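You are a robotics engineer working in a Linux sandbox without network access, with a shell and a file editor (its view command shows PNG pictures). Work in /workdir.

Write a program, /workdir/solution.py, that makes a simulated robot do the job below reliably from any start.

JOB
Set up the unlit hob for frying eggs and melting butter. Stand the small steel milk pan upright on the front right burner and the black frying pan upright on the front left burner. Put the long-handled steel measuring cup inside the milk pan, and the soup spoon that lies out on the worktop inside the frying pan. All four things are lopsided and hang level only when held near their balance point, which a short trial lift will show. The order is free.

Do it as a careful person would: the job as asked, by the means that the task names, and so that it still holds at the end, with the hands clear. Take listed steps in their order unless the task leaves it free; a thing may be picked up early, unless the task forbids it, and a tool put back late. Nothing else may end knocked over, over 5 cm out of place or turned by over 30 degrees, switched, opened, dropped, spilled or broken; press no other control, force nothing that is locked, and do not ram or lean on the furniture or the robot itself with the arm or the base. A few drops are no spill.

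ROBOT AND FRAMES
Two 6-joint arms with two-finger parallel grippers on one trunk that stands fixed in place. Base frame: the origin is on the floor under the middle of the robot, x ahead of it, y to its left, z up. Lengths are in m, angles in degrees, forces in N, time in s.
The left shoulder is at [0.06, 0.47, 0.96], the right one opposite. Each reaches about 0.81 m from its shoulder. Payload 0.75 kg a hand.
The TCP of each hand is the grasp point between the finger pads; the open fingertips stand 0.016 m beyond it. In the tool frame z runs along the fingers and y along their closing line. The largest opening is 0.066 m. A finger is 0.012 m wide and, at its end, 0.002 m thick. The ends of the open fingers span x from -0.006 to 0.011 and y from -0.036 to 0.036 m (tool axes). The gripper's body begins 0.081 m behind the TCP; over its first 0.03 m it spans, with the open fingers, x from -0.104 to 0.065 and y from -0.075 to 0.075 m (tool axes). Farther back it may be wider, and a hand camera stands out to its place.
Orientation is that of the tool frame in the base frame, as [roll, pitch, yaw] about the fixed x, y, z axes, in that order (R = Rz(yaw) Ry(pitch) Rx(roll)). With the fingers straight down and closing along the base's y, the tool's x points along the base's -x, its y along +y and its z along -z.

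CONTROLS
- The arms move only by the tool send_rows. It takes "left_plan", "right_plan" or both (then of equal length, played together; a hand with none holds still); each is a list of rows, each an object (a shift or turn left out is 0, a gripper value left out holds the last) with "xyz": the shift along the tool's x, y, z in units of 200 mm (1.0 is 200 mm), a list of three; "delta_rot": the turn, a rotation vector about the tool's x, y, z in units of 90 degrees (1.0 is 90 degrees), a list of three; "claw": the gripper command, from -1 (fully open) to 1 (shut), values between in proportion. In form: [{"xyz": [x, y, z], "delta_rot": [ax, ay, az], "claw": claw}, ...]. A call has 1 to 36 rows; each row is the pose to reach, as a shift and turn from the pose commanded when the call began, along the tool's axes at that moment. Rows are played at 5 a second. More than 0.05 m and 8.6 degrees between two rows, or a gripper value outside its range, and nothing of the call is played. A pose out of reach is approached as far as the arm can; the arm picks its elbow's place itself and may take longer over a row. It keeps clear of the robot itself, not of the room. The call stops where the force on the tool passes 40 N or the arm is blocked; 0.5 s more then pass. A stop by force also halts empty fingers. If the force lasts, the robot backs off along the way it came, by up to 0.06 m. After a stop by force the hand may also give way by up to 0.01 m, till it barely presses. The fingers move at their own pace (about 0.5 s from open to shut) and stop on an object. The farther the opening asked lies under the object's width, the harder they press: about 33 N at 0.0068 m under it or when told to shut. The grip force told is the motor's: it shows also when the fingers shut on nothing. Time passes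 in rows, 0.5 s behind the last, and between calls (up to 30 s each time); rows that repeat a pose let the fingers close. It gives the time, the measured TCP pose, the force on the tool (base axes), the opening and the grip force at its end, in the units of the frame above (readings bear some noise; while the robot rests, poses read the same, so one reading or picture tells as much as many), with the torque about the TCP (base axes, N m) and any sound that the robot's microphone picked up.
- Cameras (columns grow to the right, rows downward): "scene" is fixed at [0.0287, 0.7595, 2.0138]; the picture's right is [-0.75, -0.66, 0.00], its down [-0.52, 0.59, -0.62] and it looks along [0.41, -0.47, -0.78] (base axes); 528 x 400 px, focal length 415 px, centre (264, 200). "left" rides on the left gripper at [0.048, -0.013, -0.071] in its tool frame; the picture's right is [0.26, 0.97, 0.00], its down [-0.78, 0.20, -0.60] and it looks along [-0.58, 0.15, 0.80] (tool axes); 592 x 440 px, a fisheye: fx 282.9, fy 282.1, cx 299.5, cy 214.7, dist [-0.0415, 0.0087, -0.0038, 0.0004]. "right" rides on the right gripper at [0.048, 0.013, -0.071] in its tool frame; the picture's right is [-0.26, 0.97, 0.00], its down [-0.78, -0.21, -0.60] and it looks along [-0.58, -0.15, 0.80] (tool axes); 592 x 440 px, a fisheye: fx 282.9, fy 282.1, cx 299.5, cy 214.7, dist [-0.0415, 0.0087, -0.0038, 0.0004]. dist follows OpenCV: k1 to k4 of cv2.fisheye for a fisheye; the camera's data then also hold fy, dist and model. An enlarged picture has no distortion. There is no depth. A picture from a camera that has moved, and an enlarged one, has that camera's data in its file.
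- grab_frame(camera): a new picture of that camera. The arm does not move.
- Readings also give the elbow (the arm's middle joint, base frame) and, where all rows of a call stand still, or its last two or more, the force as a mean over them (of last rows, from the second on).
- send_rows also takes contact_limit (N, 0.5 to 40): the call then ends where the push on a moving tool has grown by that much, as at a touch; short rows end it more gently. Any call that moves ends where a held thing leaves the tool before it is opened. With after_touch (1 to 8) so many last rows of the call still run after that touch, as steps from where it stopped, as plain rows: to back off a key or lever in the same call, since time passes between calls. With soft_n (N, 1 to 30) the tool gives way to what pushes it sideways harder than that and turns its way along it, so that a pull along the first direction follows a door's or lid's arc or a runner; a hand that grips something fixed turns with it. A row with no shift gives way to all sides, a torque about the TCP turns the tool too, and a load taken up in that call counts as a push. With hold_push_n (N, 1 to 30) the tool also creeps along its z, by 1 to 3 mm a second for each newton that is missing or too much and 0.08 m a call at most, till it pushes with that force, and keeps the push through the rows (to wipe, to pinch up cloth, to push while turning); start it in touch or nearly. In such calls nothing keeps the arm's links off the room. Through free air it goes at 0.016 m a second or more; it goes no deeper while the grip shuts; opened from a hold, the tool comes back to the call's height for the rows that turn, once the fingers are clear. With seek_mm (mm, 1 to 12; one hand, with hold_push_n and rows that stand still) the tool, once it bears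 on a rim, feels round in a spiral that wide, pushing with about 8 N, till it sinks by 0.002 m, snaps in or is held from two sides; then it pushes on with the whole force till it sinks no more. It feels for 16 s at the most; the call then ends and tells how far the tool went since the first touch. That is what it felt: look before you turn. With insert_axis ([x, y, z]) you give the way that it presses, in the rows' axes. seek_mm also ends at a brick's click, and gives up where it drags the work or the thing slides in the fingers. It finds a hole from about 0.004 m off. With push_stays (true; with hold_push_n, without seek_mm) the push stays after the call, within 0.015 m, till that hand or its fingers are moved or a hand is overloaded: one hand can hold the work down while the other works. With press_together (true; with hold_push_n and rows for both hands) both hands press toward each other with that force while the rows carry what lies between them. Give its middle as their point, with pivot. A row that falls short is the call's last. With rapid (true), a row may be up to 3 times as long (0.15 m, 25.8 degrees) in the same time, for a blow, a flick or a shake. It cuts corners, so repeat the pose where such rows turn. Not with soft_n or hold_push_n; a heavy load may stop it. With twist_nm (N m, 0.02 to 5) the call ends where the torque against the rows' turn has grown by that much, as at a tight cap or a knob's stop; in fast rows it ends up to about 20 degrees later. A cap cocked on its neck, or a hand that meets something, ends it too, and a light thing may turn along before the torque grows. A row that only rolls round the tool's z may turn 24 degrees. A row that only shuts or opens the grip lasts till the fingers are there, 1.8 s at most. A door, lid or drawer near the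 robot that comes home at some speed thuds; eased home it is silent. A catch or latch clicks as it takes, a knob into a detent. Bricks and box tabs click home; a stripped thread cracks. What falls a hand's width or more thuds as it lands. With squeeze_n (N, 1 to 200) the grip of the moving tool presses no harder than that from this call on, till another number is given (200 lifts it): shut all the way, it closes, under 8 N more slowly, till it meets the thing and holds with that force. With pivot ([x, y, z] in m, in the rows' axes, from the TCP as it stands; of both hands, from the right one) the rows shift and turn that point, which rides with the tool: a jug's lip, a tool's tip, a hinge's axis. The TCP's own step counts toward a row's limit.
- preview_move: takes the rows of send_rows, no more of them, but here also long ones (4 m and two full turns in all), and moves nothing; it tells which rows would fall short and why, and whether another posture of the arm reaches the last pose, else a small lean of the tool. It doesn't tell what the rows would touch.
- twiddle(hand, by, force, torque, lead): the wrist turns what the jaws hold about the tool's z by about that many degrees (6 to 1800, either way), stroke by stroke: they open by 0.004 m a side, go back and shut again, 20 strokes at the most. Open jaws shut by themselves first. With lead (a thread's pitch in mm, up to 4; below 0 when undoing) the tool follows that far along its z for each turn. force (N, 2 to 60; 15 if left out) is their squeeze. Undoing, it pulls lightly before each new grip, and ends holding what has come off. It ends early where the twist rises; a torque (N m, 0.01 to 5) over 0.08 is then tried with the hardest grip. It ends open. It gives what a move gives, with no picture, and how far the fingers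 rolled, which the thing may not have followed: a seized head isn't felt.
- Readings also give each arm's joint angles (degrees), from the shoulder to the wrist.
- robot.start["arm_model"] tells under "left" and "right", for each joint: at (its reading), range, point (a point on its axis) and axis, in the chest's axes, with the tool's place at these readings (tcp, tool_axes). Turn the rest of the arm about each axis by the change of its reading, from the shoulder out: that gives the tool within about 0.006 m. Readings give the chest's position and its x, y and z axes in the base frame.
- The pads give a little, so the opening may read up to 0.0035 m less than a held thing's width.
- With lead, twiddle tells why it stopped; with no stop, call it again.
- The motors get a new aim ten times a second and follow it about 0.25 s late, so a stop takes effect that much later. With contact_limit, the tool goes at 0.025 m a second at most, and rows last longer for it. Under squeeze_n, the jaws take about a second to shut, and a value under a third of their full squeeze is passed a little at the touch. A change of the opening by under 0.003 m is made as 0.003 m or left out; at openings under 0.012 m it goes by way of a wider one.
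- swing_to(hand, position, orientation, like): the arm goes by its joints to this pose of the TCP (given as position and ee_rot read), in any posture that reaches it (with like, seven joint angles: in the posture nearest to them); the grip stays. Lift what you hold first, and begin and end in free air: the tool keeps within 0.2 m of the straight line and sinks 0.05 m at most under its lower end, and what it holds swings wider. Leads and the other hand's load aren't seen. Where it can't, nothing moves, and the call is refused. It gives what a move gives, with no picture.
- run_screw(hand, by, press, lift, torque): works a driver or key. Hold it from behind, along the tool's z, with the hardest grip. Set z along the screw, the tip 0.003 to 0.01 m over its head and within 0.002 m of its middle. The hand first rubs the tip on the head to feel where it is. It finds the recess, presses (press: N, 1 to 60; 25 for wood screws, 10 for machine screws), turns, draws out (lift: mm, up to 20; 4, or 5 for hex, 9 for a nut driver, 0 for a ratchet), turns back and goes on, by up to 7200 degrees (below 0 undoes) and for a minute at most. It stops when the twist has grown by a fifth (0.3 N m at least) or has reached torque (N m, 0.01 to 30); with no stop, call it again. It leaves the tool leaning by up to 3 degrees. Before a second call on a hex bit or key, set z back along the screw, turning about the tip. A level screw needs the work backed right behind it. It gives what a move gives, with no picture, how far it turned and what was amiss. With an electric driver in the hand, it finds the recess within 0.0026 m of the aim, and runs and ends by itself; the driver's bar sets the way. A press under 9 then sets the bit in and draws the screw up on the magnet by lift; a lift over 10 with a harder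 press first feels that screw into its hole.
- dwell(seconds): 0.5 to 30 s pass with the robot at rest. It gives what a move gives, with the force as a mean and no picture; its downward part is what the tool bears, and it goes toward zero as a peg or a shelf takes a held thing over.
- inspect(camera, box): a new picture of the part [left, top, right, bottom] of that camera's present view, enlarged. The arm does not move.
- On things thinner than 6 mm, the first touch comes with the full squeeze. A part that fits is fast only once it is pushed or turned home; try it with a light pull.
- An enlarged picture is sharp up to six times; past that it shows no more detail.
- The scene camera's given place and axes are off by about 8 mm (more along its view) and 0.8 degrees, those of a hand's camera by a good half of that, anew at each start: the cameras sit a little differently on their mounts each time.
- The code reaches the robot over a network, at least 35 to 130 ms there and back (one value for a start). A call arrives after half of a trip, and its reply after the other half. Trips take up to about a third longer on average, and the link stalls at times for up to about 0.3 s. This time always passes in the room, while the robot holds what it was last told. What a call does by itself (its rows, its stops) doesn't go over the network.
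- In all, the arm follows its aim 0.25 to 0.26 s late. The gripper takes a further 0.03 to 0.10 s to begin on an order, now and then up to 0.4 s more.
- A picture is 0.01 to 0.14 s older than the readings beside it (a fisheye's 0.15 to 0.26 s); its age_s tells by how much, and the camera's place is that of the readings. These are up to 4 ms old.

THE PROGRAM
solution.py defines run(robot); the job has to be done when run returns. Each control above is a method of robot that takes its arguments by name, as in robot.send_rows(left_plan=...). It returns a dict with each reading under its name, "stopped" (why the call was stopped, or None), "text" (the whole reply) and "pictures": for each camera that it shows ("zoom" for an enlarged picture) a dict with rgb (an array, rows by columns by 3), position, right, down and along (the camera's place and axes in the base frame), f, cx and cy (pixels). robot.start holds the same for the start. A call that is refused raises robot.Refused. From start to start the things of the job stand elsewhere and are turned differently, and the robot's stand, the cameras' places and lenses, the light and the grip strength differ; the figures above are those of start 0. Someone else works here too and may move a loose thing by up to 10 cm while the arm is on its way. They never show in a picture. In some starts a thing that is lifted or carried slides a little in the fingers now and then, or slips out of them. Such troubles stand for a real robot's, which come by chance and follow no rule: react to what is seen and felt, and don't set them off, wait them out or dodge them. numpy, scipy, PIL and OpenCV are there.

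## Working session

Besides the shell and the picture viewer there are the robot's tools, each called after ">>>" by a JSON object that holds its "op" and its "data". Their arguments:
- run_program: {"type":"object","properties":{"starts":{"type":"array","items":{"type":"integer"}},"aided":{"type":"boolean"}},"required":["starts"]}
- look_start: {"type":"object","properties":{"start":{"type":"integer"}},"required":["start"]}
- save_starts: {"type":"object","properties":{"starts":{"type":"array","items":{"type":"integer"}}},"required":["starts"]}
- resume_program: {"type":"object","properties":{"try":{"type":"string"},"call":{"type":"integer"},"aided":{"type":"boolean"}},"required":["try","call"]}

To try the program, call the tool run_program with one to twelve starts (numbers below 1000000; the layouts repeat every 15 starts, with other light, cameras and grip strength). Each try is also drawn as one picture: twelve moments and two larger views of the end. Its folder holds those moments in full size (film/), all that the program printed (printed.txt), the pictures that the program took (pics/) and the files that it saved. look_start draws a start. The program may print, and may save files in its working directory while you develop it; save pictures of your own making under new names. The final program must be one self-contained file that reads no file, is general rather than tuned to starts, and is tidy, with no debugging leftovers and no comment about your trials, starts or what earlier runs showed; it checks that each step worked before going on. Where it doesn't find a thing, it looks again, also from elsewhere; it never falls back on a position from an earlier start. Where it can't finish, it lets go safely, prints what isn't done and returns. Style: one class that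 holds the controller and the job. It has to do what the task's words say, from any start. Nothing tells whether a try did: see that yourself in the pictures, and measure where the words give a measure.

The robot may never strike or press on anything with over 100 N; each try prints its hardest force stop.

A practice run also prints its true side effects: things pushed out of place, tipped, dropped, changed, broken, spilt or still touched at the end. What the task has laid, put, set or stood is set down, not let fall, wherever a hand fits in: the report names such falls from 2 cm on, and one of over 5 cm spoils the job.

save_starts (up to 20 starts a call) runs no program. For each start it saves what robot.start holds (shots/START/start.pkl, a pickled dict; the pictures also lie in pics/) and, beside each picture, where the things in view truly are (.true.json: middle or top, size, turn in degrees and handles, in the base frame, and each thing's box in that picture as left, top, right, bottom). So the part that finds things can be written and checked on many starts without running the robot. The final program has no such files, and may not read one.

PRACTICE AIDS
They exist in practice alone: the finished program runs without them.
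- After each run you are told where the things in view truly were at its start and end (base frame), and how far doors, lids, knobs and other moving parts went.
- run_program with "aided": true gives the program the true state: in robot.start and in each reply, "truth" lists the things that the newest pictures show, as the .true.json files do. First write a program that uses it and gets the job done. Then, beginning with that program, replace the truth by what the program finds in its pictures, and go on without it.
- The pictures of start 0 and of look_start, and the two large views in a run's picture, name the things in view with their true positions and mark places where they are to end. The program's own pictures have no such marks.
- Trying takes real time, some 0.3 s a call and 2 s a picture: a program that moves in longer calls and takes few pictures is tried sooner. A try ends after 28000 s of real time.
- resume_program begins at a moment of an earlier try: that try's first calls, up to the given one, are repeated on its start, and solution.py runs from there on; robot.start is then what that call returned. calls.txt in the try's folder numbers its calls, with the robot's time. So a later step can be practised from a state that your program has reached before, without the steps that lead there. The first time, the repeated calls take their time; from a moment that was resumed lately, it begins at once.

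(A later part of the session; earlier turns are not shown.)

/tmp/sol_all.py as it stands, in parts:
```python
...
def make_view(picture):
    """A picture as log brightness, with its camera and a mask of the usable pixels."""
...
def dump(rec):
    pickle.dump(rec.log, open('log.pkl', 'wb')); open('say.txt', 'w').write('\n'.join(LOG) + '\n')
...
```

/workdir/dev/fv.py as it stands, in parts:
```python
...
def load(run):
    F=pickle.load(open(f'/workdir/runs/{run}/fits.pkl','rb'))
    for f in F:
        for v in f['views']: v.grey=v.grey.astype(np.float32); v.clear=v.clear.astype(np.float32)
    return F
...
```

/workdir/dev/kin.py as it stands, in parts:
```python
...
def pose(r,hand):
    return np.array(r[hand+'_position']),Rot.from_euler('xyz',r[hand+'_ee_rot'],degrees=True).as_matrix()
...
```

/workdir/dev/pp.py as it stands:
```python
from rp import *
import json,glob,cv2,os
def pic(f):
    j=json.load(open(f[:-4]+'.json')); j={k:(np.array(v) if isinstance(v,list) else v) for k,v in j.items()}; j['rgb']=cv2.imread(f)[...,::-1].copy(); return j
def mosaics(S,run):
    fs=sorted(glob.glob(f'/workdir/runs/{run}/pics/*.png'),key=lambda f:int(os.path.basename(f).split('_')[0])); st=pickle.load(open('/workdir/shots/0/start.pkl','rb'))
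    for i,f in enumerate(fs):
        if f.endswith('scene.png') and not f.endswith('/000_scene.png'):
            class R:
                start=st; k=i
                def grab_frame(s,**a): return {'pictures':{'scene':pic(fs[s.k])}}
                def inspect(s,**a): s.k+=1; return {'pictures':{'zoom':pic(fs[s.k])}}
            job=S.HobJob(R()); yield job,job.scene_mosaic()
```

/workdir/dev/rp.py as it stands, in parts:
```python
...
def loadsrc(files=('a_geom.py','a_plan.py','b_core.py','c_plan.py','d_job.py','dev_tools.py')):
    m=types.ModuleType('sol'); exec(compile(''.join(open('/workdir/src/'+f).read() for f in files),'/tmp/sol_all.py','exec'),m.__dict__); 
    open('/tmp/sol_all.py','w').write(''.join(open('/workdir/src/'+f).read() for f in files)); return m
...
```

>>> {"op": "save_starts", "data": {"starts": [1080,1081,1082,1083,1084,1085,1086,1087,1088,1089,1090,1091,1092,1093,1094,1095,1096,1097,1098,1099]}}

```text
shots/1080: start.pkl, pics/000_scene.true.json, pics/000_right.true.json, pics/000_left.true.json
shots/1081: start.pkl, pics/000_scene.true.json, pics/000_right.true.json, pics/000_left.true.json
shots/1082: start.pkl, pics/000_scene.true.json, pics/000_right.true.json, pics/000_left.true.json
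shots/1083: start.pkl, pics/000_scene.true.json, pics/000_right.true.json, pics/000_left.true.json
shots/1084: start.pkl, pics/000_scene.true.json, pics/000_right.true.json, pics/000_left.true.json
shots/1085: start.pkl, pics/000_scene.true.json, pics/000_right.true.json, pics/000_left.true.json
shots/1086: start.pkl, pics/000_scene.true.json, pics/000_right.true.json, pics/000_left.true.json
shots/1087: start.pkl, pics/000_scene.true.json, pics/000_right.true.json, pics/000_left.true.json
shots/1088: start.pkl, pics/000_scene.true.json, pics/000_right.true.json, pics/000_left.true.json
shots/1089: start.pkl, pics/000_scene.true.json, pics/000_right.true.json, pics/000_left.true.json
shots/1090: start.pkl, pics/000_scene.true.json, pics/000_right.true.json, pics/000_left.true.json
shots/1091: start.pkl, pics/000_scene.true.json, pics/000_right.true.json, pics/000_left.true.json
shots/1092: start.pkl, pics/000_scene.true.json, pics/000_right.true.json, pics/000_left.true.json
shots/1093: start.pkl, pics/000_scene.true.json, pics/000_right.true.json, pics/000_left.true.json
shots/1094: start.pkl, pics/000_scene.true.json, pics/000_right.true.json, pics/000_left.true.json
shots/1095: start.pkl, pics/000_scene.true.json, pics/000_right.true.json, pics/000_left.true.json
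shots/1096: start.pkl, pics/000_scene.true.json, pics/000_right.true.json, pics/000_left.true.json
shots/1097: start.pkl, pics/000_scene.true.json, pics/000_right.true.json, pics/000_left.true.json
shots/1098: start.pkl, pics/000_scene.true.json, pics/000_right.true.json, pics/000_left.true.json
shots/1099: start.pkl, pics/000_scene.true.json, pics/000_right.true.json, pics/000_left.true.json
```

```bash
cd /workdir/dev; cat > hobset.py <<'E'
from pp import *
S=loadsrc()
HOB={}
for s in range(15):
    for f in [f for k in [s]+[k for k in range(1000,1100) if k%15==s] for f in glob.glob(f'/workdir/shots/{k}/pics/*.true.json')]:
        j=json.load(open(f)); j=j if isinstance(j,list) else j.get('things',j)
        for t in j:
            if t['name']=='front left burner': HOB[s]=(t['top'][0],round(t['top'][1]-.225,3))
def small(v): return S.SimpleNamespace(**{**vars(v),'grey':v.grey.astype(np.float16),'clear':v.clear>.5,'edges':None})
D={}
for run,(v,T) in pickle.load(open('mosaics.pkl','rb')).items(): D['m'+run.split('start')[1]]=(v,HOB[int(run.split('start')[1])%15])
for d in sorted(glob.glob('/workdir/runs/01[45]_*')+glob.glob('/workdir/runs/022_*')):
    s=int(d.split('start')[1]); D['m%d'%s]=(small(next(mosaics(S,os.path.basename(d)))[1]),HOB[s%15])
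for s in range(1000,1100):
    v=S.make_view(pickle.load(open(f'/workdir/shots/{s}/start.pkl','rb'))['pictures']['scene'])
    v.grey=cv2.resize(v.grey,None,fx=3,fy=3,interpolation=cv2.INTER_CUBIC); v.clear=np.ones_like(v.grey); v.focal=v.focal*3; v.centre=(v.centre+.5)*3-.5
    D['s%d'%s]=(small(v),HOB[s%15])
pickle.dump(D,open('hobset.pkl','wb')); print(len(D),HOB)
P=np.array([np.r_[v.pose[:3,3],v.focal[0]/3] for v,_ in D.values()]); print(P.min(0),P.max(0)); print(np.sort(P[:,1]).round(2)[[0,1,2,3,4,5,6,7,-5,-4,-3,-2,-1]])
print([k for k,(v,_) in D.items() if v.pose[1,3]<-1.45])
E
python3 hobset.py
```

```text
152 {0: (0.635, 0.015), 1: (0.585, -0.085), 2: (0.585, -0.035), 3: (0.585, -0.085), 4: (0.535, -0.035), 5: (0.535, -0.035), 6: (0.585, 0.015), 7: (0.585, -0.035), 8: (0.535, -0.085), 9: (0.535, -0.035), 10: (0.585, -0.035), 11: (0.585, -0.035), 12: (0.585, -0.035), 13: (0.535, -0.085), 14: (0.535, 0.015)}
[ -0.3769  -1.8132   1.6905 288.3   ] [  0.5803   1.3723   2.3341 549.5   ]
[-1.81 -1.73 -1.58 -1.52 -1.42 -1.4  -1.36 -1.31  1.32  1.33  1.33  1.34
  1.37]
['m43', 'm54', 's1014', 's1081']
```

```bash
cd /workdir && md5sum solution.py && wc -l solution.py src/*.py && cat src/a_geom.py
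```

```text
9e38d7524f247c8dc6357e5427636da3  solution.py
  1504 solution.py
   503 src/a_geom.py
   231 src/a_plan.py
   277 src/b_core.py
   106 src/c_plan.py
   383 src/d_job.py
    26 src/dev_tools.py
     4 src/e_run.py
    19 src/exp1.py
    55 src/exp2.py
    24 src/prov_roll.py
    28 src/provoke.py
    73 src/trace.py
  3233 total
"""Sets up the hob: the two pans go onto the front burners, the cup and the spoon into them.

The scene camera is calibrated on the hob's grate and maps the worktop's speckle. The hand
cameras locate themselves on that map, which calibrates each arm. Things are found by fitting
outline models to the pictures' edges: before they are gripped, while they hang in the hand
and after they are set down. Poses are 4 x 4 matrices in the base frame, in metres.
"""
from itertools import product
from types import SimpleNamespace

import cv2
import numpy as np
from scipy.ndimage import map_coordinates, maximum_filter, maximum_filter1d
from scipy.optimize import least_squares
from scipy.spatial.transform import Rotation

WORKTOP = 0.910           # height of the worktop
GRATE = 0.957             # height of the pan supports
BURNER_SPAN = 0.225       # from the hob's middle line to a front burner
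HOB_PLATE = (-0.175, 0.335, 0.345)    # front, back and half width, from between the front burners
COUNTER_FRONT = -0.275    # the worktop's front edge, from the same place

SIDE = {"left": 1, "right": -1}
SHOULDER = {"left": np.array([0.06, 0.47, 0.96]), "right": np.array([0.06, -0.47, 0.96])}
ARM_LINK = 0.303          # upper arm, and forearm
HAND_LENGTH = 0.200       # from the wrist to the TCP
FRICTION = np.radians([0, 0.7, 0.2, 0, 0, 0])    # the least lead that each joint needs to turn
EASY_POSTURE = [0, 0, 0, 90, 0, 90, 0]           # joint angles with the elbow up
ROW_UNITS = np.r_[[0.2] * 3, [np.pi / 2] * 3]    # of a row's shift and turn
ROW_RATE = 5              # rows a second
FINGERTIP = 0.016         # beyond the TCP
FULL_OPENING = 0.066
# Sections of a finger, tip first: z, x range, and y range outward from its inner face.
FINGER = ((0.018, (-0.004, 0.011), (-0.002, 0.004)), (-0.006, (-0.008, 0.014), (-0.002, 0.016)),
          (-0.030, (-0.012, 0.016), (-0.002, 0.028)), (-0.045, (-0.014, 0.020), (-0.002, 0.042)),
          (-0.065, (-0.017, 0.021), (-0.002, 0.044)), (-0.085, (-0.020, 0.022), (-0.002, 0.045)))

MAP_STEP = 0.0015
MAP_CORNER = np.array([0.12, -1.20])
MAP_SIZE = (600, 1600)
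UP = np.array([0.0, 0.0, 1.0])

# Each thing is a round bowl with a handle along +x; its origin lies under the bowl's middle.
# rim and floor: (radius, height). handle: (x, height, half width, half thickness) along it.
SHAPES = {
    "frying pan": dict(rim=(0.1227, 0.043), floor=(0.097, 0.004), handle=(
        (0.145, 0.042, 0.0098, 0.007), (0.190, 0.051, 0.0117, 0.008),
        (0.230, 0.059, 0.0133, 0.009), (0.268, 0.066, 0.0129, 0.009))),
    "milk pan": dict(rim=(0.0694, 0.0713), floor=(0.065, 0.003), handle=(
        (0.090, 0.056, 0.0110, 0.009), (0.130, 0.068, 0.0123, 0.010),
        (0.170, 0.079, 0.0150, 0.012), (0.205, 0.090, 0.0140, 0.012))),
    "measuring cup": dict(rim=(0.040, 0.052), floor=(0.0358, 0.0015), handle=(
        (0.046, 0.0513, 0.0088, 0.0005), (0.080, 0.0514, 0.0087, 0.0005),
        (0.116, 0.0516, 0.0105, 0.0005))),
    "soup spoon": dict(rim=(0.0233, 0.0145), floor=None, handle=(
        (0.028, 0.0160, 0.0032, 0.001), (0.050, 0.0170, 0.0030, 0.001),
        (0.085, 0.0102, 0.0044, 0.001), (0.115, 0.0040, 0.0055, 0.001),
        (0.148, 0.0015, 0.0062, 0.001))),
}
RIM, FLOOR, HANDLE = 0, 1, 2
# Scores of an outline on the pictures' edges.
TRACKED = 0.25            # enough for a thing that is expected right there
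FOUND = 0.42              # enough for one that may be anywhere
CERTAIN = 0.55            # no other pose needs to be tried

# The play of a fit along and about three axes: a thing that stands, leans, or hangs in the fingers.
RESTING = (0.02, 0.02, 1e-6, 1e-6, 1e-6, 0.2)
RELATIVE = (0.01, 0.01, 0.001, 1e-6, 1e-6, 0.1)
LEANING = (0.01, 0.01, 0.005, 0.1, 0.1, 0.2)
HANGING = (0.0017, 0.001, 0.0013, 0.018, 0.04, 0.035)
# How a thing may have shifted in the fingers: slid down, drooped or twisted (degrees).
TWISTS = [(0, 0, twist) for twist in (0, 5, -5, 10, -10)]
SLIPS = [(0, 12, 0), (0, -12, 0), (0.012, 0, 0), (0.024, 0, 0),
         (0, 25, 0), (0, -25, 0), (0, 40, 0), (0, -40, 0)]


# ---------------------------------------------------------------- poses

def make_pose(position=(0, 0, 0), rotation=np.eye(3)):
    pose = np.eye(4)
    pose[:3, :3], pose[:3, 3] = rotation, position
    return pose


def turn(vector):
    return Rotation.from_rotvec(vector).as_matrix()


def level_pose(x, y, z, yaw):
    return make_pose((x, y, z), turn(yaw * UP))


def apply(pose, points):
    return np.asarray(points) @ pose[:3, :3].T + pose[:3, 3]


def nudge(pose, step):
    """The pose shifted by step[:3] and turned about its own origin by step[3:], in base axes."""
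    return make_pose(pose[:3, 3] + step[:3], turn(step[3:]) @ pose[:3, :3])


def gap(start, end):
    """The step that nudges start onto end."""
    spin = Rotation.from_matrix(end[:3, :3] @ start[:3, :3].T).as_rotvec()
    return np.r_[end[:3, 3] - start[:3, 3], spin]


def step_lengths(poses, radius):
    """How far each pose is from the next, with a turn counted at this radius."""
    steps = np.array([gap(a, b) for a, b in zip(poses, poses[1:])])
    shifts, turns = np.linalg.norm(steps[:, :3], axis=1), np.linalg.norm(steps[:, 3:], axis=1)
    return np.maximum(shifts, radius * turns)


def raised(pose, height):
    return nudge(pose, np.r_[height * UP, 0, 0, 0])


def backed(pose, distance):
    """A hand's pose drawn back along its fingers."""
    return pose @ make_pose(-distance * UP)


def unit(vectors):
    return vectors / (np.linalg.norm(vectors, axis=-1, keepdims=True) + 1e-12)


def heading(angle):
    return np.array([np.cos(angle), np.sin(angle), 0.0])


def yaw_of(pose):
    return np.arctan2(pose[1, 0], pose[0, 0])


def tilt_of(pose):
    """How far a thing leans from upright, in degrees."""
    return np.degrees(np.arccos(np.clip(pose[2, 2], -1, 1)))


def hand_pose(position, yaw=0.0, lean=0.0):
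    """Fingers down, the camera facing `yaw`, the fingers leaning that way by `lean` (degrees)."""
    angles = [180, lean, 180 + yaw]
    return make_pose(position, Rotation.from_euler("xyz", angles, degrees=True).as_matrix())


# ---------------------------------------------------------------- pictures

def make_view(picture):
    """A picture as log brightness, with its camera and a mask of the usable pixels."""
    u, _, vt = np.linalg.svd(np.array([picture[k] for k in ("right", "down", "along")]).T)
    grey = np.log(picture["rgb"].astype(np.float32).mean(axis=2) + 12)
    clear = np.zeros(grey.shape, np.float32)
    clear[3:-3, 3:-3] = 1
    return SimpleNamespace(
        pose=make_pose(picture["position"], u @ vt), grey=grey, clear=clear, edges=None,
        focal=np.array([picture["f"], picture.get("fy", picture["f"])]),
        centre=np.array([picture["cx"], picture["cy"]]) - 0.5,
        dist=picture["dist"] if picture.get("model") == "fisheye" else None)


def copy_view(view, **changes):
    return SimpleNamespace(**{**vars(view), **changes})


def project(view, points, pose=None):
    pose = view.pose if pose is None else pose
    local = (np.asarray(points) - pose[:3, 3]) @ pose[:3, :3]
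    if view.dist is None:
        scale = 1 / np.maximum(local[..., 2], 1e-3)
    else:
        radius = np.hypot(local[..., 0], local[..., 1]) + 1e-9
        angle = np.arctan2(radius, local[..., 2])
        scale = angle * np.polyval(np.r_[view.dist[::-1], 1], angle ** 2) / radius
    return local[..., :2] * scale[..., None] * view.focal + view.centre


def sample(image, pixels):
    return map_coordinates(image, [pixels[..., 1], pixels[..., 0]], order=1)


def blur(image, sigma):
    return cv2.GaussianBlur(image, (0, 0), sigma)


def plan_view(view, corner, size, step, plane):
    """The view as seen from above on a plane (rows along x), and where it is usable."""
    axes = [corner[k] + step * (np.arange(2 * size[k]) - 0.5) / 2 for k in (0, 1)]
    x, y = np.meshgrid(*axes, indexing="ij")
    pixels = project(view, apply(plane, np.dstack([x, y, np.zeros_like(x)]))).astype(np.float32)
    grey = cv2.remap(view.grey, pixels, None, cv2.INTER_LINEAR, borderMode=cv2.BORDER_REPLICATE)
    clear = cv2.remap(view.clear, pixels, None, cv2.INTER_LINEAR)
    return [cv2.resize(image, (size[1], size[0]), interpolation=cv2.INTER_AREA)
            for image in (grey, clear)]


def speckle(view, corner, size):
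    """The worktop's fine pattern in plan view, with even contrast."""
    grey, clear = plan_view(view, corner, size, MAP_STEP, make_pose(WORKTOP * UP))
    detail = blur(grey, 1.0) - blur(grey, 3.0)
    return clear * detail / np.sqrt(blur(detail ** 2, 5.0) + 0.015 ** 2)


def vertex(before, peak, after):
    """Where a parabola through three values is highest, in steps from the middle one."""
    return 0.5 * (before - after) / np.minimum(before - 2 * peak + after, -1e-6)


def best_shift(area, patch):
    """Where a patch lies in a larger area, in cells from its middle; None if nowhere."""
    scores = cv2.matchTemplate(area, patch, cv2.TM_CCOEFF_NORMED)
    _, peak, _, (j, i) = cv2.minMaxLoc(scores)
    if peak < 0.45 or min(i, j) == 0 or max(i, j) == len(scores) - 1:
        return None
    fine = vertex(*scores[i - 1:i + 2, j]), vertex(*scores[i, j - 1:j + 2])
    return np.array([i, j]) + fine - len(scores) // 2


def edge_field(grey, sigma):
    """Cosine and sine of twice the gradient's angle; both fade where there is no edge."""
    smooth = blur(grey, sigma)
    across = cv2.Sobel(smooth, cv2.CV_32F, 1, 0) / 8
    down = cv2.Sobel(smooth, cv2.CV_32F, 0, 1) / 8
    power = across ** 2 + down ** 2 + 0.012 ** 2
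    return (across ** 2 - down ** 2) / power, 2 * across * down / power


def hide(view, points):
    """Masks the part of a view that the hull of these points covers."""
    pixels = np.clip(project(view, points), -5000, 5000).astype(np.int32)
    cv2.fillConvexPoly(view.clear, cv2.convexHull(pixels), 0)


def finger_sections(opening):
    """Corners of both fingers in the tool frame, by finger and section."""
    return np.array([[[(x, side * (opening / 2 + y), z) for x in xs for y in ys]
                      for z, xs, ys in FINGER] for side in (-1, 1)])


# ---------------------------------------------------------------- outline models

def make_outline(pieces):
    """Joins (points, tangents, signed half width, half thickness, part) pieces."""
    points, tangents = (np.vstack([piece[k] for piece in pieces]) for k in (0, 1))
    width, thickness, part = (
        np.concatenate([np.broadcast_to(piece[k], len(piece[0])) for piece in pieces])
        for k in (2, 3, 4))
    return SimpleNamespace(points=points, tangents=tangents, width=width, thickness=thickness,
                           part=part, rim=None)


def bar(start, end, widths, thicknesses, count):
    """The two edges of a bar, or the single one of a bar without width."""
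    share = (np.arange(count) + 0.5) / count
    points = np.array(start) + np.outer(share, np.subtract(end, start))
    tangents = np.tile(unit(np.subtract(end, start)), (count, 1))
    width, thickness = (np.interp(share, (0, 1), ends) for ends in (widths, thicknesses))
    return [(points, tangents, side * width, thickness, HANDLE)
            for side in ((-1, 1) if width.any() else (1,))]


def circle(radius, height, count=24):
    angles = np.linspace(0, 2 * np.pi, count, endpoint=False)
    return np.c_[radius * np.cos(angles), radius * np.sin(angles), np.full(count, height)]


def thing_outline(shape):
    pieces = []
    for part, ring, count in ((RIM, shape["rim"], 72), (FLOOR, shape["floor"], 36)):
        if ring:
            points = circle(*ring, count)
            pieces.append((points, unit(np.cross(UP, points)), 0.0, 0.0, part))
    for a, b in zip(shape["handle"], shape["handle"][1:]):
        pieces += bar((a[0], 0, a[1]), (b[0], 0, b[1]), (a[2], b[2]), (a[3], b[3]), 8)
    outline = make_outline(pieces)
    outline.rim = shape["rim"]
    return outline


def hob_outline():
    """The bars of the pan supports and the edges of the plate, from between the front burners."""
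    front, _, half = HOB_PLATE
    frame, arm, plate = (0.0333, 0.0046), (0.0420, 0.0052), (0.0072, 0.0)    # height, radius
    lines = [(-0.063, -0.08, -0.063, 0.08, frame), (-0.05, 0, 0.05, 0, arm), (0.2, 0, 0.28, 0, arm),
             (front, -0.32, front, 0.32, plate)]
    for s in (-1, 1):
        y = s * BURNER_SPAN
        lines += [(-0.105, s * 0.145, -0.105, s * 0.305, frame),
                  (-0.085, s * 0.3265, 0.2, s * 0.3265, frame),
                  (0.125, s * 0.07, 0.125, s * 0.095, arm),
                  (-0.165, s * half, -0.12, s * half, plate)]
        for x in (0.0, 0.215):
            lines += [(x, y - 0.09, x, y - 0.05, arm), (x, y + 0.05, x, y + 0.09, arm),
                      (x - 0.09, y, x - 0.05, y, arm), (x + 0.05, y, x + 0.085, y, arm)]
    pieces = []
    for x0, y0, x1, y1, (z, radius) in lines:
        count = int(np.hypot(x1 - x0, y1 - y0) / 0.012) + 2
        pieces += bar((x0, y0, z), (x1, y1, z), (radius, radius), (radius, radius), count)
    return make_outline(pieces)


def silhouette(view, outline, pose, camera=None):
    """Pixels and normals of an outline at this pose, and which of its points can be seen."""
    camera = view.pose if camera is None else camera
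    points = outline.points
    sight = (camera[:3, 3] - pose[:3, 3]) @ pose[:3, :3] - points
    aside = unit(np.cross(outline.tangents, sight))
    upright = aside[:, 2] ** 2
    half = np.sqrt(outline.width ** 2 * (1 - upright) + outline.thickness ** 2 * upright)
    edge = points + aside * (half * np.sign(outline.width))[:, None]
    pixels = project(view, apply(pose, edge), camera)
    along = unit(project(view, apply(pose, edge + 1e-4 * outline.tangents), camera) - pixels)
    seen = sample(view.clear, pixels) > 0.5
    if outline.rim:
        radius, height = outline.rim
        rise = (height - points[:, 2]) / np.maximum(sight[:, 2], 1e-3)
        inside = np.linalg.norm((points + sight * rise[:, None])[:, :2], axis=1) < radius - 0.004
        seen &= inside | (outline.part != FLOOR)
    return pixels, np.c_[-along[:, 1], along[:, 0]], seen


def nearest_edges(view, pixels, normals, reach):
    """The strongest edge within `reach` pixels along each normal, and its strength."""
    offsets = np.arange(-reach - 1, reach + 1.01, 0.5)
    lines = pixels[:, None] + normals[:, None] * offsets[:, None]
    along = np.c_[normals[:, 1], -normals[:, 0]][:, None]
    profile = np.mean([sample(view.grey, lines + k * along) for k in range(-3, 4)], axis=0)
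    slope, offsets = np.abs(profile[:, 3:] - profile[:, :-3]), offsets[:-3] + 0.75
    best = (slope * np.exp(-0.5 * (offsets / reach) ** 2)).argmax(axis=1)
    best, index = np.clip(best, 1, len(offsets) - 2), np.arange(len(best))
    before, peak, after = (slope[index, best + k] for k in (-1, 0, 1))
    fine = np.clip(0.5 * vertex(before, peak, after), -0.5, 0.5)
    return pixels + normals * (offsets[best] + fine)[:, None], peak


def edge_support(view, outline, pose):
    """How well an edge runs along each point of the outline (-1 to 1), and if it is seen."""
    if view.edges is None:
        view.edges = [blur(part, 1.0) for part in edge_field(view.grey, 0.8)]
    pixels, normals, seen = silhouette(view, outline, pose)
    cos, sin = (sample(part, pixels) for part in view.edges)
    nx, ny = normals.T
    return seen * (cos * (nx ** 2 - ny ** 2) + sin * 2 * nx * ny), seen


def match_score(views, outline, pose):
    """How well both the rim and the handle show at this pose: about 0 for chance, 1 at best."""
    support, seen = np.sum([edge_support(view, outline, pose) for view in views], axis=0)
    rim, handle = (support[part].sum() / (seen[part].sum() + 0.15 * part.sum())
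                   for part in (outline.part == RIM, outline.part == HANDLE))
    return float(np.sqrt(max(rim, 0) * max(handle, 0)))


def visible_score(views, outline, pose):
    """How well whatever can be seen of a thing shows at this pose, on the same scale."""
    support, seen = np.sum([edge_support(view, outline, pose) for view in views], axis=(0, 2))
    return float(support / (seen + 10))


def fit_outline(views, outline, pose, slack, reaches=(10, 6, 3, 2), pivot=None):
    """Moves the pose onto the pictures' edges; `slack` is its play in the pivot's axes."""
    pivot = make_pose(pose[:3, 3]) if pivot is None else pivot
    carried, step = np.linalg.inv(pivot) @ pose, np.zeros(6)

    def moved(trial):
        return pivot @ nudge(np.eye(4), trial * slack) @ carried

    for reach in reaches:
        targets = []
        for view in views:
            pixels, normals, seen = silhouette(view, outline, moved(step))
            edges, strength = nearest_edges(view, pixels, normals, reach)
            targets.append((edges, normals * (seen * np.clip(strength / 0.12, 0, 1))[:, None]))

        def misfit(trial):
            errors = [((silhouette(view, outline, moved(trial))[0] - edges) * normals).sum(axis=1)
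                      for view, (edges, normals) in zip(views, targets)]
            return np.r_[soften(np.concatenate(errors), reach / 3), trial]

        step = least_squares(misfit, step, max_nfev=8).x
    return moved(step)


def fit_hanging(views, outline, hand, seat, just_lifted):
    """Fits a thing in the fingers: its score, its pose, and if it has left this seat in them.

    A thing that was just lifted has often twisted, so then every twist is tried.
    """
    upward, best = hand[2, :3], (-1.0, None, False)
    for tried, (slide, droop, twist) in enumerate(TWISTS + SLIPS, 1):
        spin = np.radians(twist * upward + (0, droop, 0))
        guess = hand @ make_pose(-slide * upward, turn(spin)) @ seat
        pose = fit_outline(views, outline, guess, HANGING, (12, 7, 4, 2), hand)
        handicap = 0.08 if slide or droop else 0.02 if twist else 0.0
        score = visible_score(views, outline, pose) - handicap
        if score > best[0] and (score >= FOUND or not handicap):
            best = score, pose, handicap > 0
        if best[0] > CERTAIN and (tried >= len(TWISTS) or not just_lifted):
            break
    return best


def soften(errors, scale):
    """Residuals whose squares grow only by the logarithm beyond `scale`, to blunt outliers."""
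    return np.sign(errors) * scale * np.sqrt(np.log1p((errors / scale) ** 2))


def ring_candidates(views, shape, low, high, plane):
    """Scores and places, best first, where a thing's rim may stand between corners of a plane."""
    radius, height = shape["rim"]
    step = 0.002
    margin = int(radius / step) + 4
    corner = np.asarray(low) - margin * step
    size = np.ceil((np.asarray(high) - low) / step).astype(int) + 2 * margin
    down, across = np.mgrid[-margin:margin + 1, -margin:margin + 1].astype(np.float32)
    ring = np.exp(-0.5 * (np.hypot(down, across) - radius / step) ** 2)
    ring /= ring.sum()
    angle = 2 * np.arctan2(down, across)
    support = seen = 0
    for view in views:
        grey, clear = plan_view(view, corner, size, step, plane @ make_pose(height * UP))
        cos, sin = edge_field(grey, 0.8)
        support += (cv2.filter2D(cos * clear, -1, ring * np.cos(angle))
                    + cv2.filter2D(sin * clear, -1, ring * np.sin(angle)))
        seen += cv2.filter2D(clear, -1, ring)
    score = (support / (seen + 0.3))[margin:-margin, margin:-margin]
    peaks = np.argwhere((score == maximum_filter(score, 9)) & (score > 0.05))
    return [(score[i, j], plane @ make_pose((low[0] + step * i, low[1] + step * j, 0)))
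            for i, j in sorted(peaks, key=lambda peak: -score[tuple(peak)])]


def point_handle(views, outline, place, pitch):
    """The pose at this place whose handle, raised by `pitch`, runs best along the edges."""
    poses = [place @ make_pose(rotation=turn(yaw * UP) @ turn([0, -pitch, 0]))
             for yaw in np.radians(np.arange(0, 360, 2))]
    return max(poses, key=lambda pose: sum(
        edge_support(view, outline, pose)[0][outline.part == HANDLE].sum() for view in views))


def search_outline(views, shape, outline, low, high, planes, pitch=0.0):
    """The likeliest poses of a thing on these planes between two corners, with their scores."""
    rings = [ring for plane in planes for ring in ring_candidates(views, shape, low, high, plane)]
    rings.sort(key=lambda ring: -ring[0])
    guesses = [point_handle(views, outline, place, pitch)
               for _, place in rings[:8 + len(planes) // 3]]
    guesses.sort(key=lambda pose: -match_score(views, outline, pose))
    fits = []
    for guess in guesses[:3 + len(planes) // 15]:
        if tilt_of(guess) < 1:
            pose, handicap = fit_outline(views, outline, guess, RESTING, (4, 2.5, 2)), 0.0
        else:
            pose, handicap = fit_outline(views, outline, guess, LEANING), 0.06
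        fits.append((match_score(views, outline, pose) - handicap, pose))
    return fits


def spot_hob(view, bars, scale):
    """The pose at which the hob's bars, enlarged by `scale`, best cover a view's dark ridges."""
    step, corner, size, half = 0.004, np.array([0.1, -0.8]), (280, 400), 105
    grey, _ = plan_view(view, corner, size, step, make_pose((GRATE - 0.008) * UP))
    ridges = np.clip(blur(grey, 3.0) - blur(grey, 1.0), -0.15, 0.15)
    matches = []
    for yaw in np.radians(np.arange(-10, 10.1, 1.0)):
        cells = apply(level_pose(0, 0, 0, yaw), scale * bars)[:, :2] / step
        template = np.zeros((2 * half + 1, 2 * half + 1), np.float32)
        template[tuple((cells.round().astype(int) + half).T)] = 1
        _, score, _, (j, i) = cv2.minMaxLoc(cv2.matchTemplate(ridges, template, cv2.TM_CCORR))
        matches.append((score, *(corner + step * (np.array([i, j]) + half)), yaw))
    _, x, y, yaw = max(matches)
    return level_pose(x, y, WORKTOP, yaw)


def fit_hob(view, outline, scale):
    """Fits the hob and the camera, from where the hob seems `scale` times its size.

    Gives the score of the fit, the camera's pose and the hob's.
    """
    bars = outline.points[outline.width > 0]
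    spotted = spot_hob(view, bars, scale)
    seeming = project(view, apply(spotted, bars * (scale, scale, 1)))
    slack = np.r_[[0.008] * 3, [np.radians(0.8)] * 3, 0.1, 0.1, np.radians(2)]

    def unpack(trial):
        *shift, x, y, yaw = trial * slack
        return nudge(view.pose, shift), level_pose(*spotted[:3, 3] + (x, y, 0), yaw)

    def coarse_misfit(trial):
        camera, hob = unpack(trial)
        return np.r_[0.3 * (project(view, apply(hob, bars), camera) - seeming).ravel(), trial]

    def misfit(trial):
        camera, hob = unpack(trial)
        errors = ((silhouette(view, outline, hob, camera)[0] - edges) * normals).sum(axis=1)
        return np.r_[2 * soften(errors * (strength > 0.1), reach / 4), trial]

    best = least_squares(coarse_misfit, np.r_[np.zeros(8), yaw_of(spotted) / slack[8]]).x
    for reach in (8, 5, 3, 2, 2):
        camera, hob = unpack(best)
        pixels, normals, _ = silhouette(view, outline, hob, camera)
        edges, strength = nearest_edges(view, pixels, normals, reach)
        best = least_squares(misfit, best).x
    camera, hob = unpack(best)
    return edge_support(copy_view(view, pose=camera), outline, hob)[0].mean(), camera, hob
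```

```bash
cd /workdir && cat src/b_core.py && cat dev/t33.py dev/rp.py final.sh
```

```text
class HobJob:
    """The controller of both arms and the job that they do."""

    def __init__(self, robot):
        self.robot = robot
        self.reading = robot.start
        self.outlines = {name: thing_outline(shape) for name, shape in SHAPES.items()}
        self.grasps = all_grasps()
        self.things = {}                # the last seen pose of each thing
        self.in_doubt = set(SHAPES)     # the things that may not be there any more
        self.load = None                # the thing that is gripped
        self.hob = None
        self.scene_error = np.zeros(6)
        self.speckle_map = None
        self.aim = {hand: self.read_pose(hand) for hand in SIDE}
        # Per arm: six joint offsets, the camera's error on its mount, the shift of its foot.
        self.arm_error = {hand: np.zeros(15) for hand in SIDE}
        self.fixes = {hand: [] for hand in SIDE}
        # Per joint: the lead of its aim in the middle of its friction.
        self.idle_lead = {hand: np.zeros(6) for hand in SIDE}

    # ------------------------------------------------------------ the scene camera

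    def scene_view(self, box):
        view = make_view(self.robot.inspect(camera="scene", box=box)["pictures"]["zoom"])
        view.pose = nudge(view.pose, self.scene_error)
        self.hide_arms(view)
        return view

    def hide_arms(self, view):
        cube = np.array(np.meshgrid(*[(-1, 1)] * 3)).reshape(3, -1).T
        for hand in SIDE:
            pose, elbow = self.true_pose(hand), self.reading[hand + "_elbow"]
            wrist, gripper = backed(pose, HAND_LENGTH)[:3, 3], backed(pose, 0.1)[:3, 3]
            for ends in ((SHOULDER[hand], elbow), (elbow, wrist), (wrist, gripper)):
                hide(view, np.vstack([end + 0.035 * cube for end in ends]))
            hide(view, apply(pose, cube * (0.08, 0.04, 0.015) - (0.02, 0, 0.095)))
            for finger in apply(pose, finger_sections(self.opening(hand))):
                hide(view, finger.reshape(-1, 3))

    def scene_close_up(self, points):
        """An enlarged scene picture around these points, or nothing if they are out of view."""
        whole = make_view(self.robot.start["pictures"]["scene"])
        pixels = project(whole, points, nudge(whole.pose, self.scene_error))
        frame = np.array(whole.grey.shape[::-1])
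        middle = (pixels.min(axis=0) + pixels.max(axis=0)) / 2
        if (middle < 0).any() or (middle > frame).any():
            return []
        half = frame * np.clip((np.ptp(pixels, axis=0) / frame).max() * 1.15, 0.2, 1.0) / 2
        middle = np.clip(middle, half, frame - half)
        return [self.scene_view([int(v) for v in np.r_[middle - half, middle + half]])]

    def scene_mosaic(self, zoom=3):
        """The whole scene picture, enlarged tile by tile and evened out in brightness."""
        mosaic = make_view(self.robot.grab_frame(camera="scene")["pictures"]["scene"])
        rows, columns = mosaic.grey.shape
        coarse = cv2.resize(mosaic.grey, None, fx=zoom, fy=zoom, interpolation=cv2.INTER_LINEAR)
        mosaic.pose = nudge(mosaic.pose, self.scene_error)
        mosaic.focal, mosaic.centre = mosaic.focal * zoom, (mosaic.centre + 0.5) * zoom - 0.5
        mosaic.grey, mosaic.clear = coarse.copy(), np.ones_like(coarse)
        for top in np.linspace(0, rows - rows / zoom, zoom).round().astype(int).tolist():
            for left in np.linspace(0, columns - columns / zoom, zoom).round().astype(int).tolist():
                tile = self.scene_view([left, top, left + columns // zoom, top + rows // zoom])
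                scale = mosaic.focal / tile.focal
                shift = mosaic.centre - scale * tile.centre - (zoom * left, zoom * top)
                place = np.s_[zoom * top:zoom * top + rows, zoom * left:zoom * left + columns]
                fine = cv2.warpAffine(tile.grey, np.c_[np.diag(scale), shift],
                                      coarse[place].shape[::-1], borderMode=cv2.BORDER_REPLICATE)
                mosaic.grey[place] = fine + blur(coarse[place] - fine, 8)
        return mosaic

    def find_hob(self, view):
        """Fits the hob to the scene view and corrects that camera by it; tells if that worked."""
        outline = hob_outline()
        fits = [fit_hob(view, outline, scale) for scale in np.linspace(0.96, 1.05, 10)]
        score, camera, hob = max(fits, key=lambda fit: fit[0])
        if score >= 0.35:
            self.scene_error, self.hob, view.pose = gap(view.pose, camera), hob, camera
        return score >= 0.35

    def side_of(self, name):
        """Two corners of the worktop, from the hob's middle to the end of a hand's reach."""
        x, y = self.hob[:2, 3]
        right, left = sorted((y, SIDE[HAND[name]] * 1.05))
        return np.r_[x + COUNTER_FRONT, right], np.r_[x + 0.25, left]

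    def map_worktop(self, view):
        """Keeps the worktop's speckle, without the hob and what looks most like the pans."""
        view = copy_view(view, clear=view.clear.copy())
        front, back, half = HOB_PLATE
        hide(view, apply(self.hob, [(x, y, z) for x in (front, back) for y in (-half, half)
                                    for z in (0, GRATE - WORKTOP)]))
        for name in HOLDER.values():
            shape, worktop = SHAPES[name], make_pose(WORKTOP * UP)
            for _, place in ring_candidates([view], shape, *self.side_of(name), worktop)[:1]:
                hide(view, apply(place, np.r_[circle(*shape["rim"]), circle(*shape["floor"])]))
        self.speckle_map = speckle(view, MAP_CORNER, MAP_SIZE)
        front_row = int((self.hob[0, 3] + COUNTER_FRONT - MAP_CORNER[0]) / MAP_STEP)
        self.speckle_map[:max(front_row, 0)] = 0

    # ------------------------------------------------------------ where the hands truly are

    def read_pose(self, hand):
        rotation = Rotation.from_euler("xyz", self.reading[hand + "_ee_rot"], degrees=True)
        return make_pose(self.reading[hand + "_position"], rotation.as_matrix())

    def opening(self, hand):
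        return self.reading[hand + "_grip_width"]

    def true_pose(self, hand):
        pose = self.read_pose(hand)
        return nudge(pose, error_model(hand, pose) @ self.arm_error[hand])

    def as_read(self, hand, pose):
        """What the arm reads when its hand truly has this pose."""
        read = pose
        for _ in range(2):
            read = nudge(pose, -error_model(hand, read) @ self.arm_error[hand])
        return read

    def lag(self, hand):
        """How far the aim leads the hand; the soft joints turn it into force."""
        return gap(self.read_pose(hand), self.aim[hand])

    def match_speckle(self, view, reach):
        """Spots of the worktop where a view shows them, and where the map has them within reach."""
        half, cells = 14, 380
        padded, height = np.pad(self.speckle_map, cells), view.pose[2, 3] - WORKTOP
        below = view.pose[:2, 3] + 0.3 * height * view.pose[:2, 2]
        first = ((below - MAP_CORNER) / MAP_STEP).astype(int) - cells // 2
        first = np.clip(first, 50 - cells, np.array(MAP_SIZE) - 50)
        corner = MAP_CORNER + first * MAP_STEP
        pattern, span = speckle(view, corner, (cells, cells)), 2 * (half + reach) + 1
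        seen, mapped = [], []
        for i, j in product(range(half, cells - half, half), repeat=2):
            spot = corner + MAP_STEP * np.array([i, j])
            patch = pattern[i - half:i + half + 1, j - half:j + half + 1]
            if (patch == 0).mean() > 0.3 or np.linalg.norm(spot - view.pose[:2, 3]) > 2.5 * height:
                continue
            row, column = first + (i, j) + cells - half - reach
            shift = best_shift(padded[row:row + span, column:column + span], patch)
            if shift is not None:
                seen.append(np.r_[spot, WORKTOP])
                mapped.append(np.r_[spot + MAP_STEP * shift, WORKTOP])
        return np.array(seen), np.array(mapped)

    def locate_camera(self, view):
        """The pose of a hand's camera from the worktop's speckle, or None if too little is seen."""
        slack, best = np.r_[[0.02] * 3, [0.06] * 3], np.zeros(6)

        def errors(trial):
            return project(view, mapped[agree], nudge(view.pose, trial * slack)) - pixels[agree]

        def misfit(trial):
            return np.r_[2 * soften(errors(trial).ravel(), 0.7), trial]

        for reach in (36, 6, 3):
            guess = copy_view(view, pose=nudge(view.pose, best * slack))
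            seen, mapped = self.match_speckle(guess, reach)
            if len(seen) < 12:
                return None
            _, inliers = cv2.estimateAffine2D(1000 * seen[:, :2], 1000 * mapped[:, :2],
                                              ransacReprojThreshold=4, maxIters=5000)
            agree, pixels = inliers.ravel() > 0, project(guess, seen)
            best = least_squares(misfit, best).x
        good = np.linalg.norm(errors(best), axis=1) < 1.0
        return nudge(view.pose, best * slack) if good.sum() >= 40 and good.mean() > 0.7 else None

    def hand_view(self, hand, calibrate=False):
        """A new picture of a hand's camera at its true pose, with the fingers masked."""
        view = make_view(self.robot.grab_frame(camera=hand)["pictures"][hand])
        given, model = view.pose, error_model(hand, self.read_pose(hand), view.pose)
        view.pose = nudge(given, model @ self.arm_error[hand])
        rows, columns = np.indices(view.grey.shape)
        off_centre = np.hypot(columns - view.centre[0], rows - view.centre[1])
        view.clear[off_centre > 0.98 * view.focal[0]] = 0
        for finger in apply(self.true_pose(hand), finger_sections(self.opening(hand))):
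            for k in range(len(FINGER) - 1):
                hide(view, finger[k:k + 2].reshape(-1, 3))
        view.clear = cv2.erode(view.clear, np.ones((9, 9)))
        located = self.locate_camera(view) if calibrate else None
        if located is not None:
            self.fixes[hand].append((model, gap(given, located)))
            self.fit_arm(hand)
            view.pose = nudge(given, model @ self.arm_error[hand])
        return view

    def fit_arm(self, hand):
        """Fits an arm's errors to all the places at which its camera has located itself."""
        slack = np.r_[[np.radians(2.0)] * 6, [0.005] * 3, [np.radians(0.5)] * 3, 0.01, 0.01, 0.002]
        noise = np.r_[[0.0007] * 3, [np.radians(0.15)] * 3]
        rows = np.vstack([model * slack / noise[:, None] for model, _ in self.fixes[hand]])
        wanted = np.concatenate([error / noise for _, error in self.fixes[hand]])
        start = np.linalg.solve(rows.T @ rows + np.eye(len(slack)), rows.T @ wanted)
        best = least_squares(lambda trial: np.r_[soften(rows @ trial - wanted, 4.0), trial], start)
        self.arm_error[hand] = best.x * slack

    # ------------------------------------------------------------ moving

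    def swing(self, hand, pose):
        """A free move by the joints, for an empty hand high up; if refused, the hand stays."""
        angles = Rotation.from_matrix(pose[:3, :3]).as_euler("xyz", degrees=True)
        try:
            self.reading = self.robot.swing_to(hand=hand, position=pose[:3, 3].tolist(),
                                               orientation=angles.tolist(), like=EASY_POSTURE)
        except self.robot.Refused:
            return
        self.aim[hand] = self.read_pose(hand) if self.reading["stopped"] else pose

    def play(self, hand, poses):
        """Plays poses to aim at as rows; returns why the arm was stopped, or None."""
        for first in range(0, len(poses), 36):
            batch, back = poses[first:first + 36], np.linalg.inv(self.aim[hand])
            steps = [gap(np.eye(4), back @ pose) / ROW_UNITS for pose in batch]
            rows = [{"xyz": step[:3].tolist(), "delta_rot": step[3:].tolist()} for step in steps]
            self.reading = self.robot.send_rows(**{hand + "_plan": rows})
            if self.reading["stopped"]:
                self.aim[hand] = self.read_pose(hand)
                return self.reading["stopped"]
            self.aim[hand] = batch[-1]
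        return None

    def trace(self, hand, aims, speed):
        """Leads the aim through these poses, easing in and out; `speed` is the mean, in m/s."""
        aims = [self.aim[hand], *aims]
        marks = np.r_[0, np.cumsum(step_lengths(aims, 0.3) + 1e-9)]
        count = int(ROW_RATE * marks[-1] / speed) + 1
        eased = (1 - np.cos(np.pi * np.arange(1, count + 1) / count)) / 2
        poses = []
        for place in np.interp(marks[-1] * eased, marks, np.arange(len(marks))):
            k = min(int(place), len(aims) - 2)
            poses.append(nudge(aims[k], (place - k) * gap(aims[k], aims[k + 1])))
        return self.play(hand, poses)

    def follow(self, hand, poses, speed):
        """Takes the true hand along a way, aiming high enough for it not to sag under it."""
        lag = self.lag(hand)
        lag[:3] = max(lag[2], 0.012) * UP
        return self.trace(hand, [nudge(self.as_read(hand, pose), lag) for pose in poses], speed)

    def correct(self, hand, error):
        """Moves the hand a little; a joint that turns back is first led through its friction."""
        joints = error_model(hand, self.read_pose(hand))[:, :6]
        lead, wanted = np.linalg.lstsq(joints, np.c_[self.lag(hand), error], rcond=1e-3)[0].T
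        self.idle_lead[hand] = np.clip(self.idle_lead[hand], lead - FRICTION, lead + FRICTION)
        extra = self.idle_lead[hand] + FRICTION * np.sign(wanted) - lead
        ready = nudge(self.aim[hand], joints @ (extra * (np.abs(wanted) > np.radians(0.2))))
        return self.trace(hand, [ready, nudge(ready, error)], 0.06)

    def move(self, hand, target, tolerance=0.003, patience=np.inf):
        """Takes the true hand a short way to a pose; returns why it fell short, or None.

        It corrects what the soft joints leave. If the hand stands still through corrections of
        more than `patience` in all, it is touching something, and these are taken back.
        """
        error, unfollowed = gap(self.true_pose(hand), target), np.zeros(6)
        for _ in range(6):
            if max(np.linalg.norm(error[:3]), 0.1 * np.linalg.norm(error[3:])) < tolerance:
                break
            if self.correct(hand, 0.9 * error):
                return self.reading["stopped"]
            before, error = error, gap(self.true_pose(hand), target)
            still = np.linalg.norm(before[:3] - error[:3]) < 0.0015
            unfollowed = still * (unfollowed + 0.9 * before)
            if np.linalg.norm(unfollowed[:3]) > patience:
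                self.trace(hand, [nudge(self.aim[hand], -unfollowed)], 0.06)
                return "blocked" if np.linalg.norm(error[:3]) > 0.005 else None
        return None

    def grip(self, hand, opening, rows=2):
        claw = 1 - 2 * opening / FULL_OPENING
        self.reading = self.robot.send_rows(**{hand + "_plan": [{"claw": claw}] * rows})

    def park(self, hand):
        self.swing(hand, hand_pose((0.08, SIDE[hand] * 0.20, 1.14), -90 * SIDE[hand]))
from pp import *
S=loadsrc(); o=S.hob_outline()
for n,(job,sc) in zip(range(3),mosaics(S,'022_start54')):
    fits=[S.fit_hob(sc,o,s) for s in np.linspace(.96,1.05,10)]
    print(' '.join('%.2f(%.3f,%.3f,%.0f)'%(f[0],*f[2][:2,3],np.degrees(S.yaw_of(f[2]))) for f in fits))
    if n==0:
        f=max(fits,key=lambda f:f[0]); a=show(S,S.copy_view(sc,pose=f[1]),[(o,f[2],(0,0,255))]); b=show(S,sc,[(o,S.make_pose((.535,-.035,.91)),(0,255,0))])
        px=S.project(sc,np.array([.6,-.035,.95])).astype(int); sl=np.s_[max(px[1]-330,0):px[1]+330,max(px[0]-400,0):px[0]+400]; cv2.imwrite('/tmp/v.png',np.hstack([a[sl],b[sl]]))
import sys,time,pickle,types
import numpy as np
def loadsrc(files=('a_geom.py','a_plan.py','b_core.py','c_plan.py','d_job.py','dev_tools.py')):
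    m=types.ModuleType('sol'); exec(compile(''.join(open('/workdir/src/'+f).read() for f in files),'/tmp/sol_all.py','exec'),m.__dict__); 
    open('/tmp/sol_all.py','w').write(''.join(open('/workdir/src/'+f).read() for f in files)); return m
class Replay:
    class Refused(Exception): pass
    def __init__(s,run):
        s.log=pickle.load(open(f'/workdir/runs/{run}/log.pkl','rb')); s.start=s.log[0][2]; s.i=1; s.truth={t['name']:t for t in s.start.get('truth',[])}
    def __getattr__(s,n):
        def f(**k):
            while s.log[s.i][0]!=n: s.i+=1
            r=s.log[s.i][2]; s.i+=1
            for t in r.get('truth',[]) or []: s.truth[t['name']]=t
            return r
        return f
def show(S,view,items,box=None,scale=1.0):
    import cv2
    g=np.exp(view.grey)-12; im=np.clip(255*(np.clip(g,0,None)/255)**0.6,0,255).astype(np.uint8); im=cv2.cvtColor(im,cv2.COLOR_GRAY2BGR)
    im=cv2.resize(im,None,fx=scale,fy=scale,interpolation=cv2.INTER_CUBIC)
    for o,p,col in items:
        if p is None: continue
        px,n,seen=S.silhouette(view,o,p)
        for u,s in zip(px,seen):
            if np.abs(u).max()<5000: cv2.circle(im,tuple(np.round((u+.5)*scale-.5).astype(int)),1,col if s else (255,0,0),-1)
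    return im
#!/bin/bash
cd /workdir/src; cat a_geom.py a_plan.py b_core.py c_plan.py d_job.py e_run.py > ../solution.py; cd ..; python3 -c "import solution"; md5sum solution.py
```

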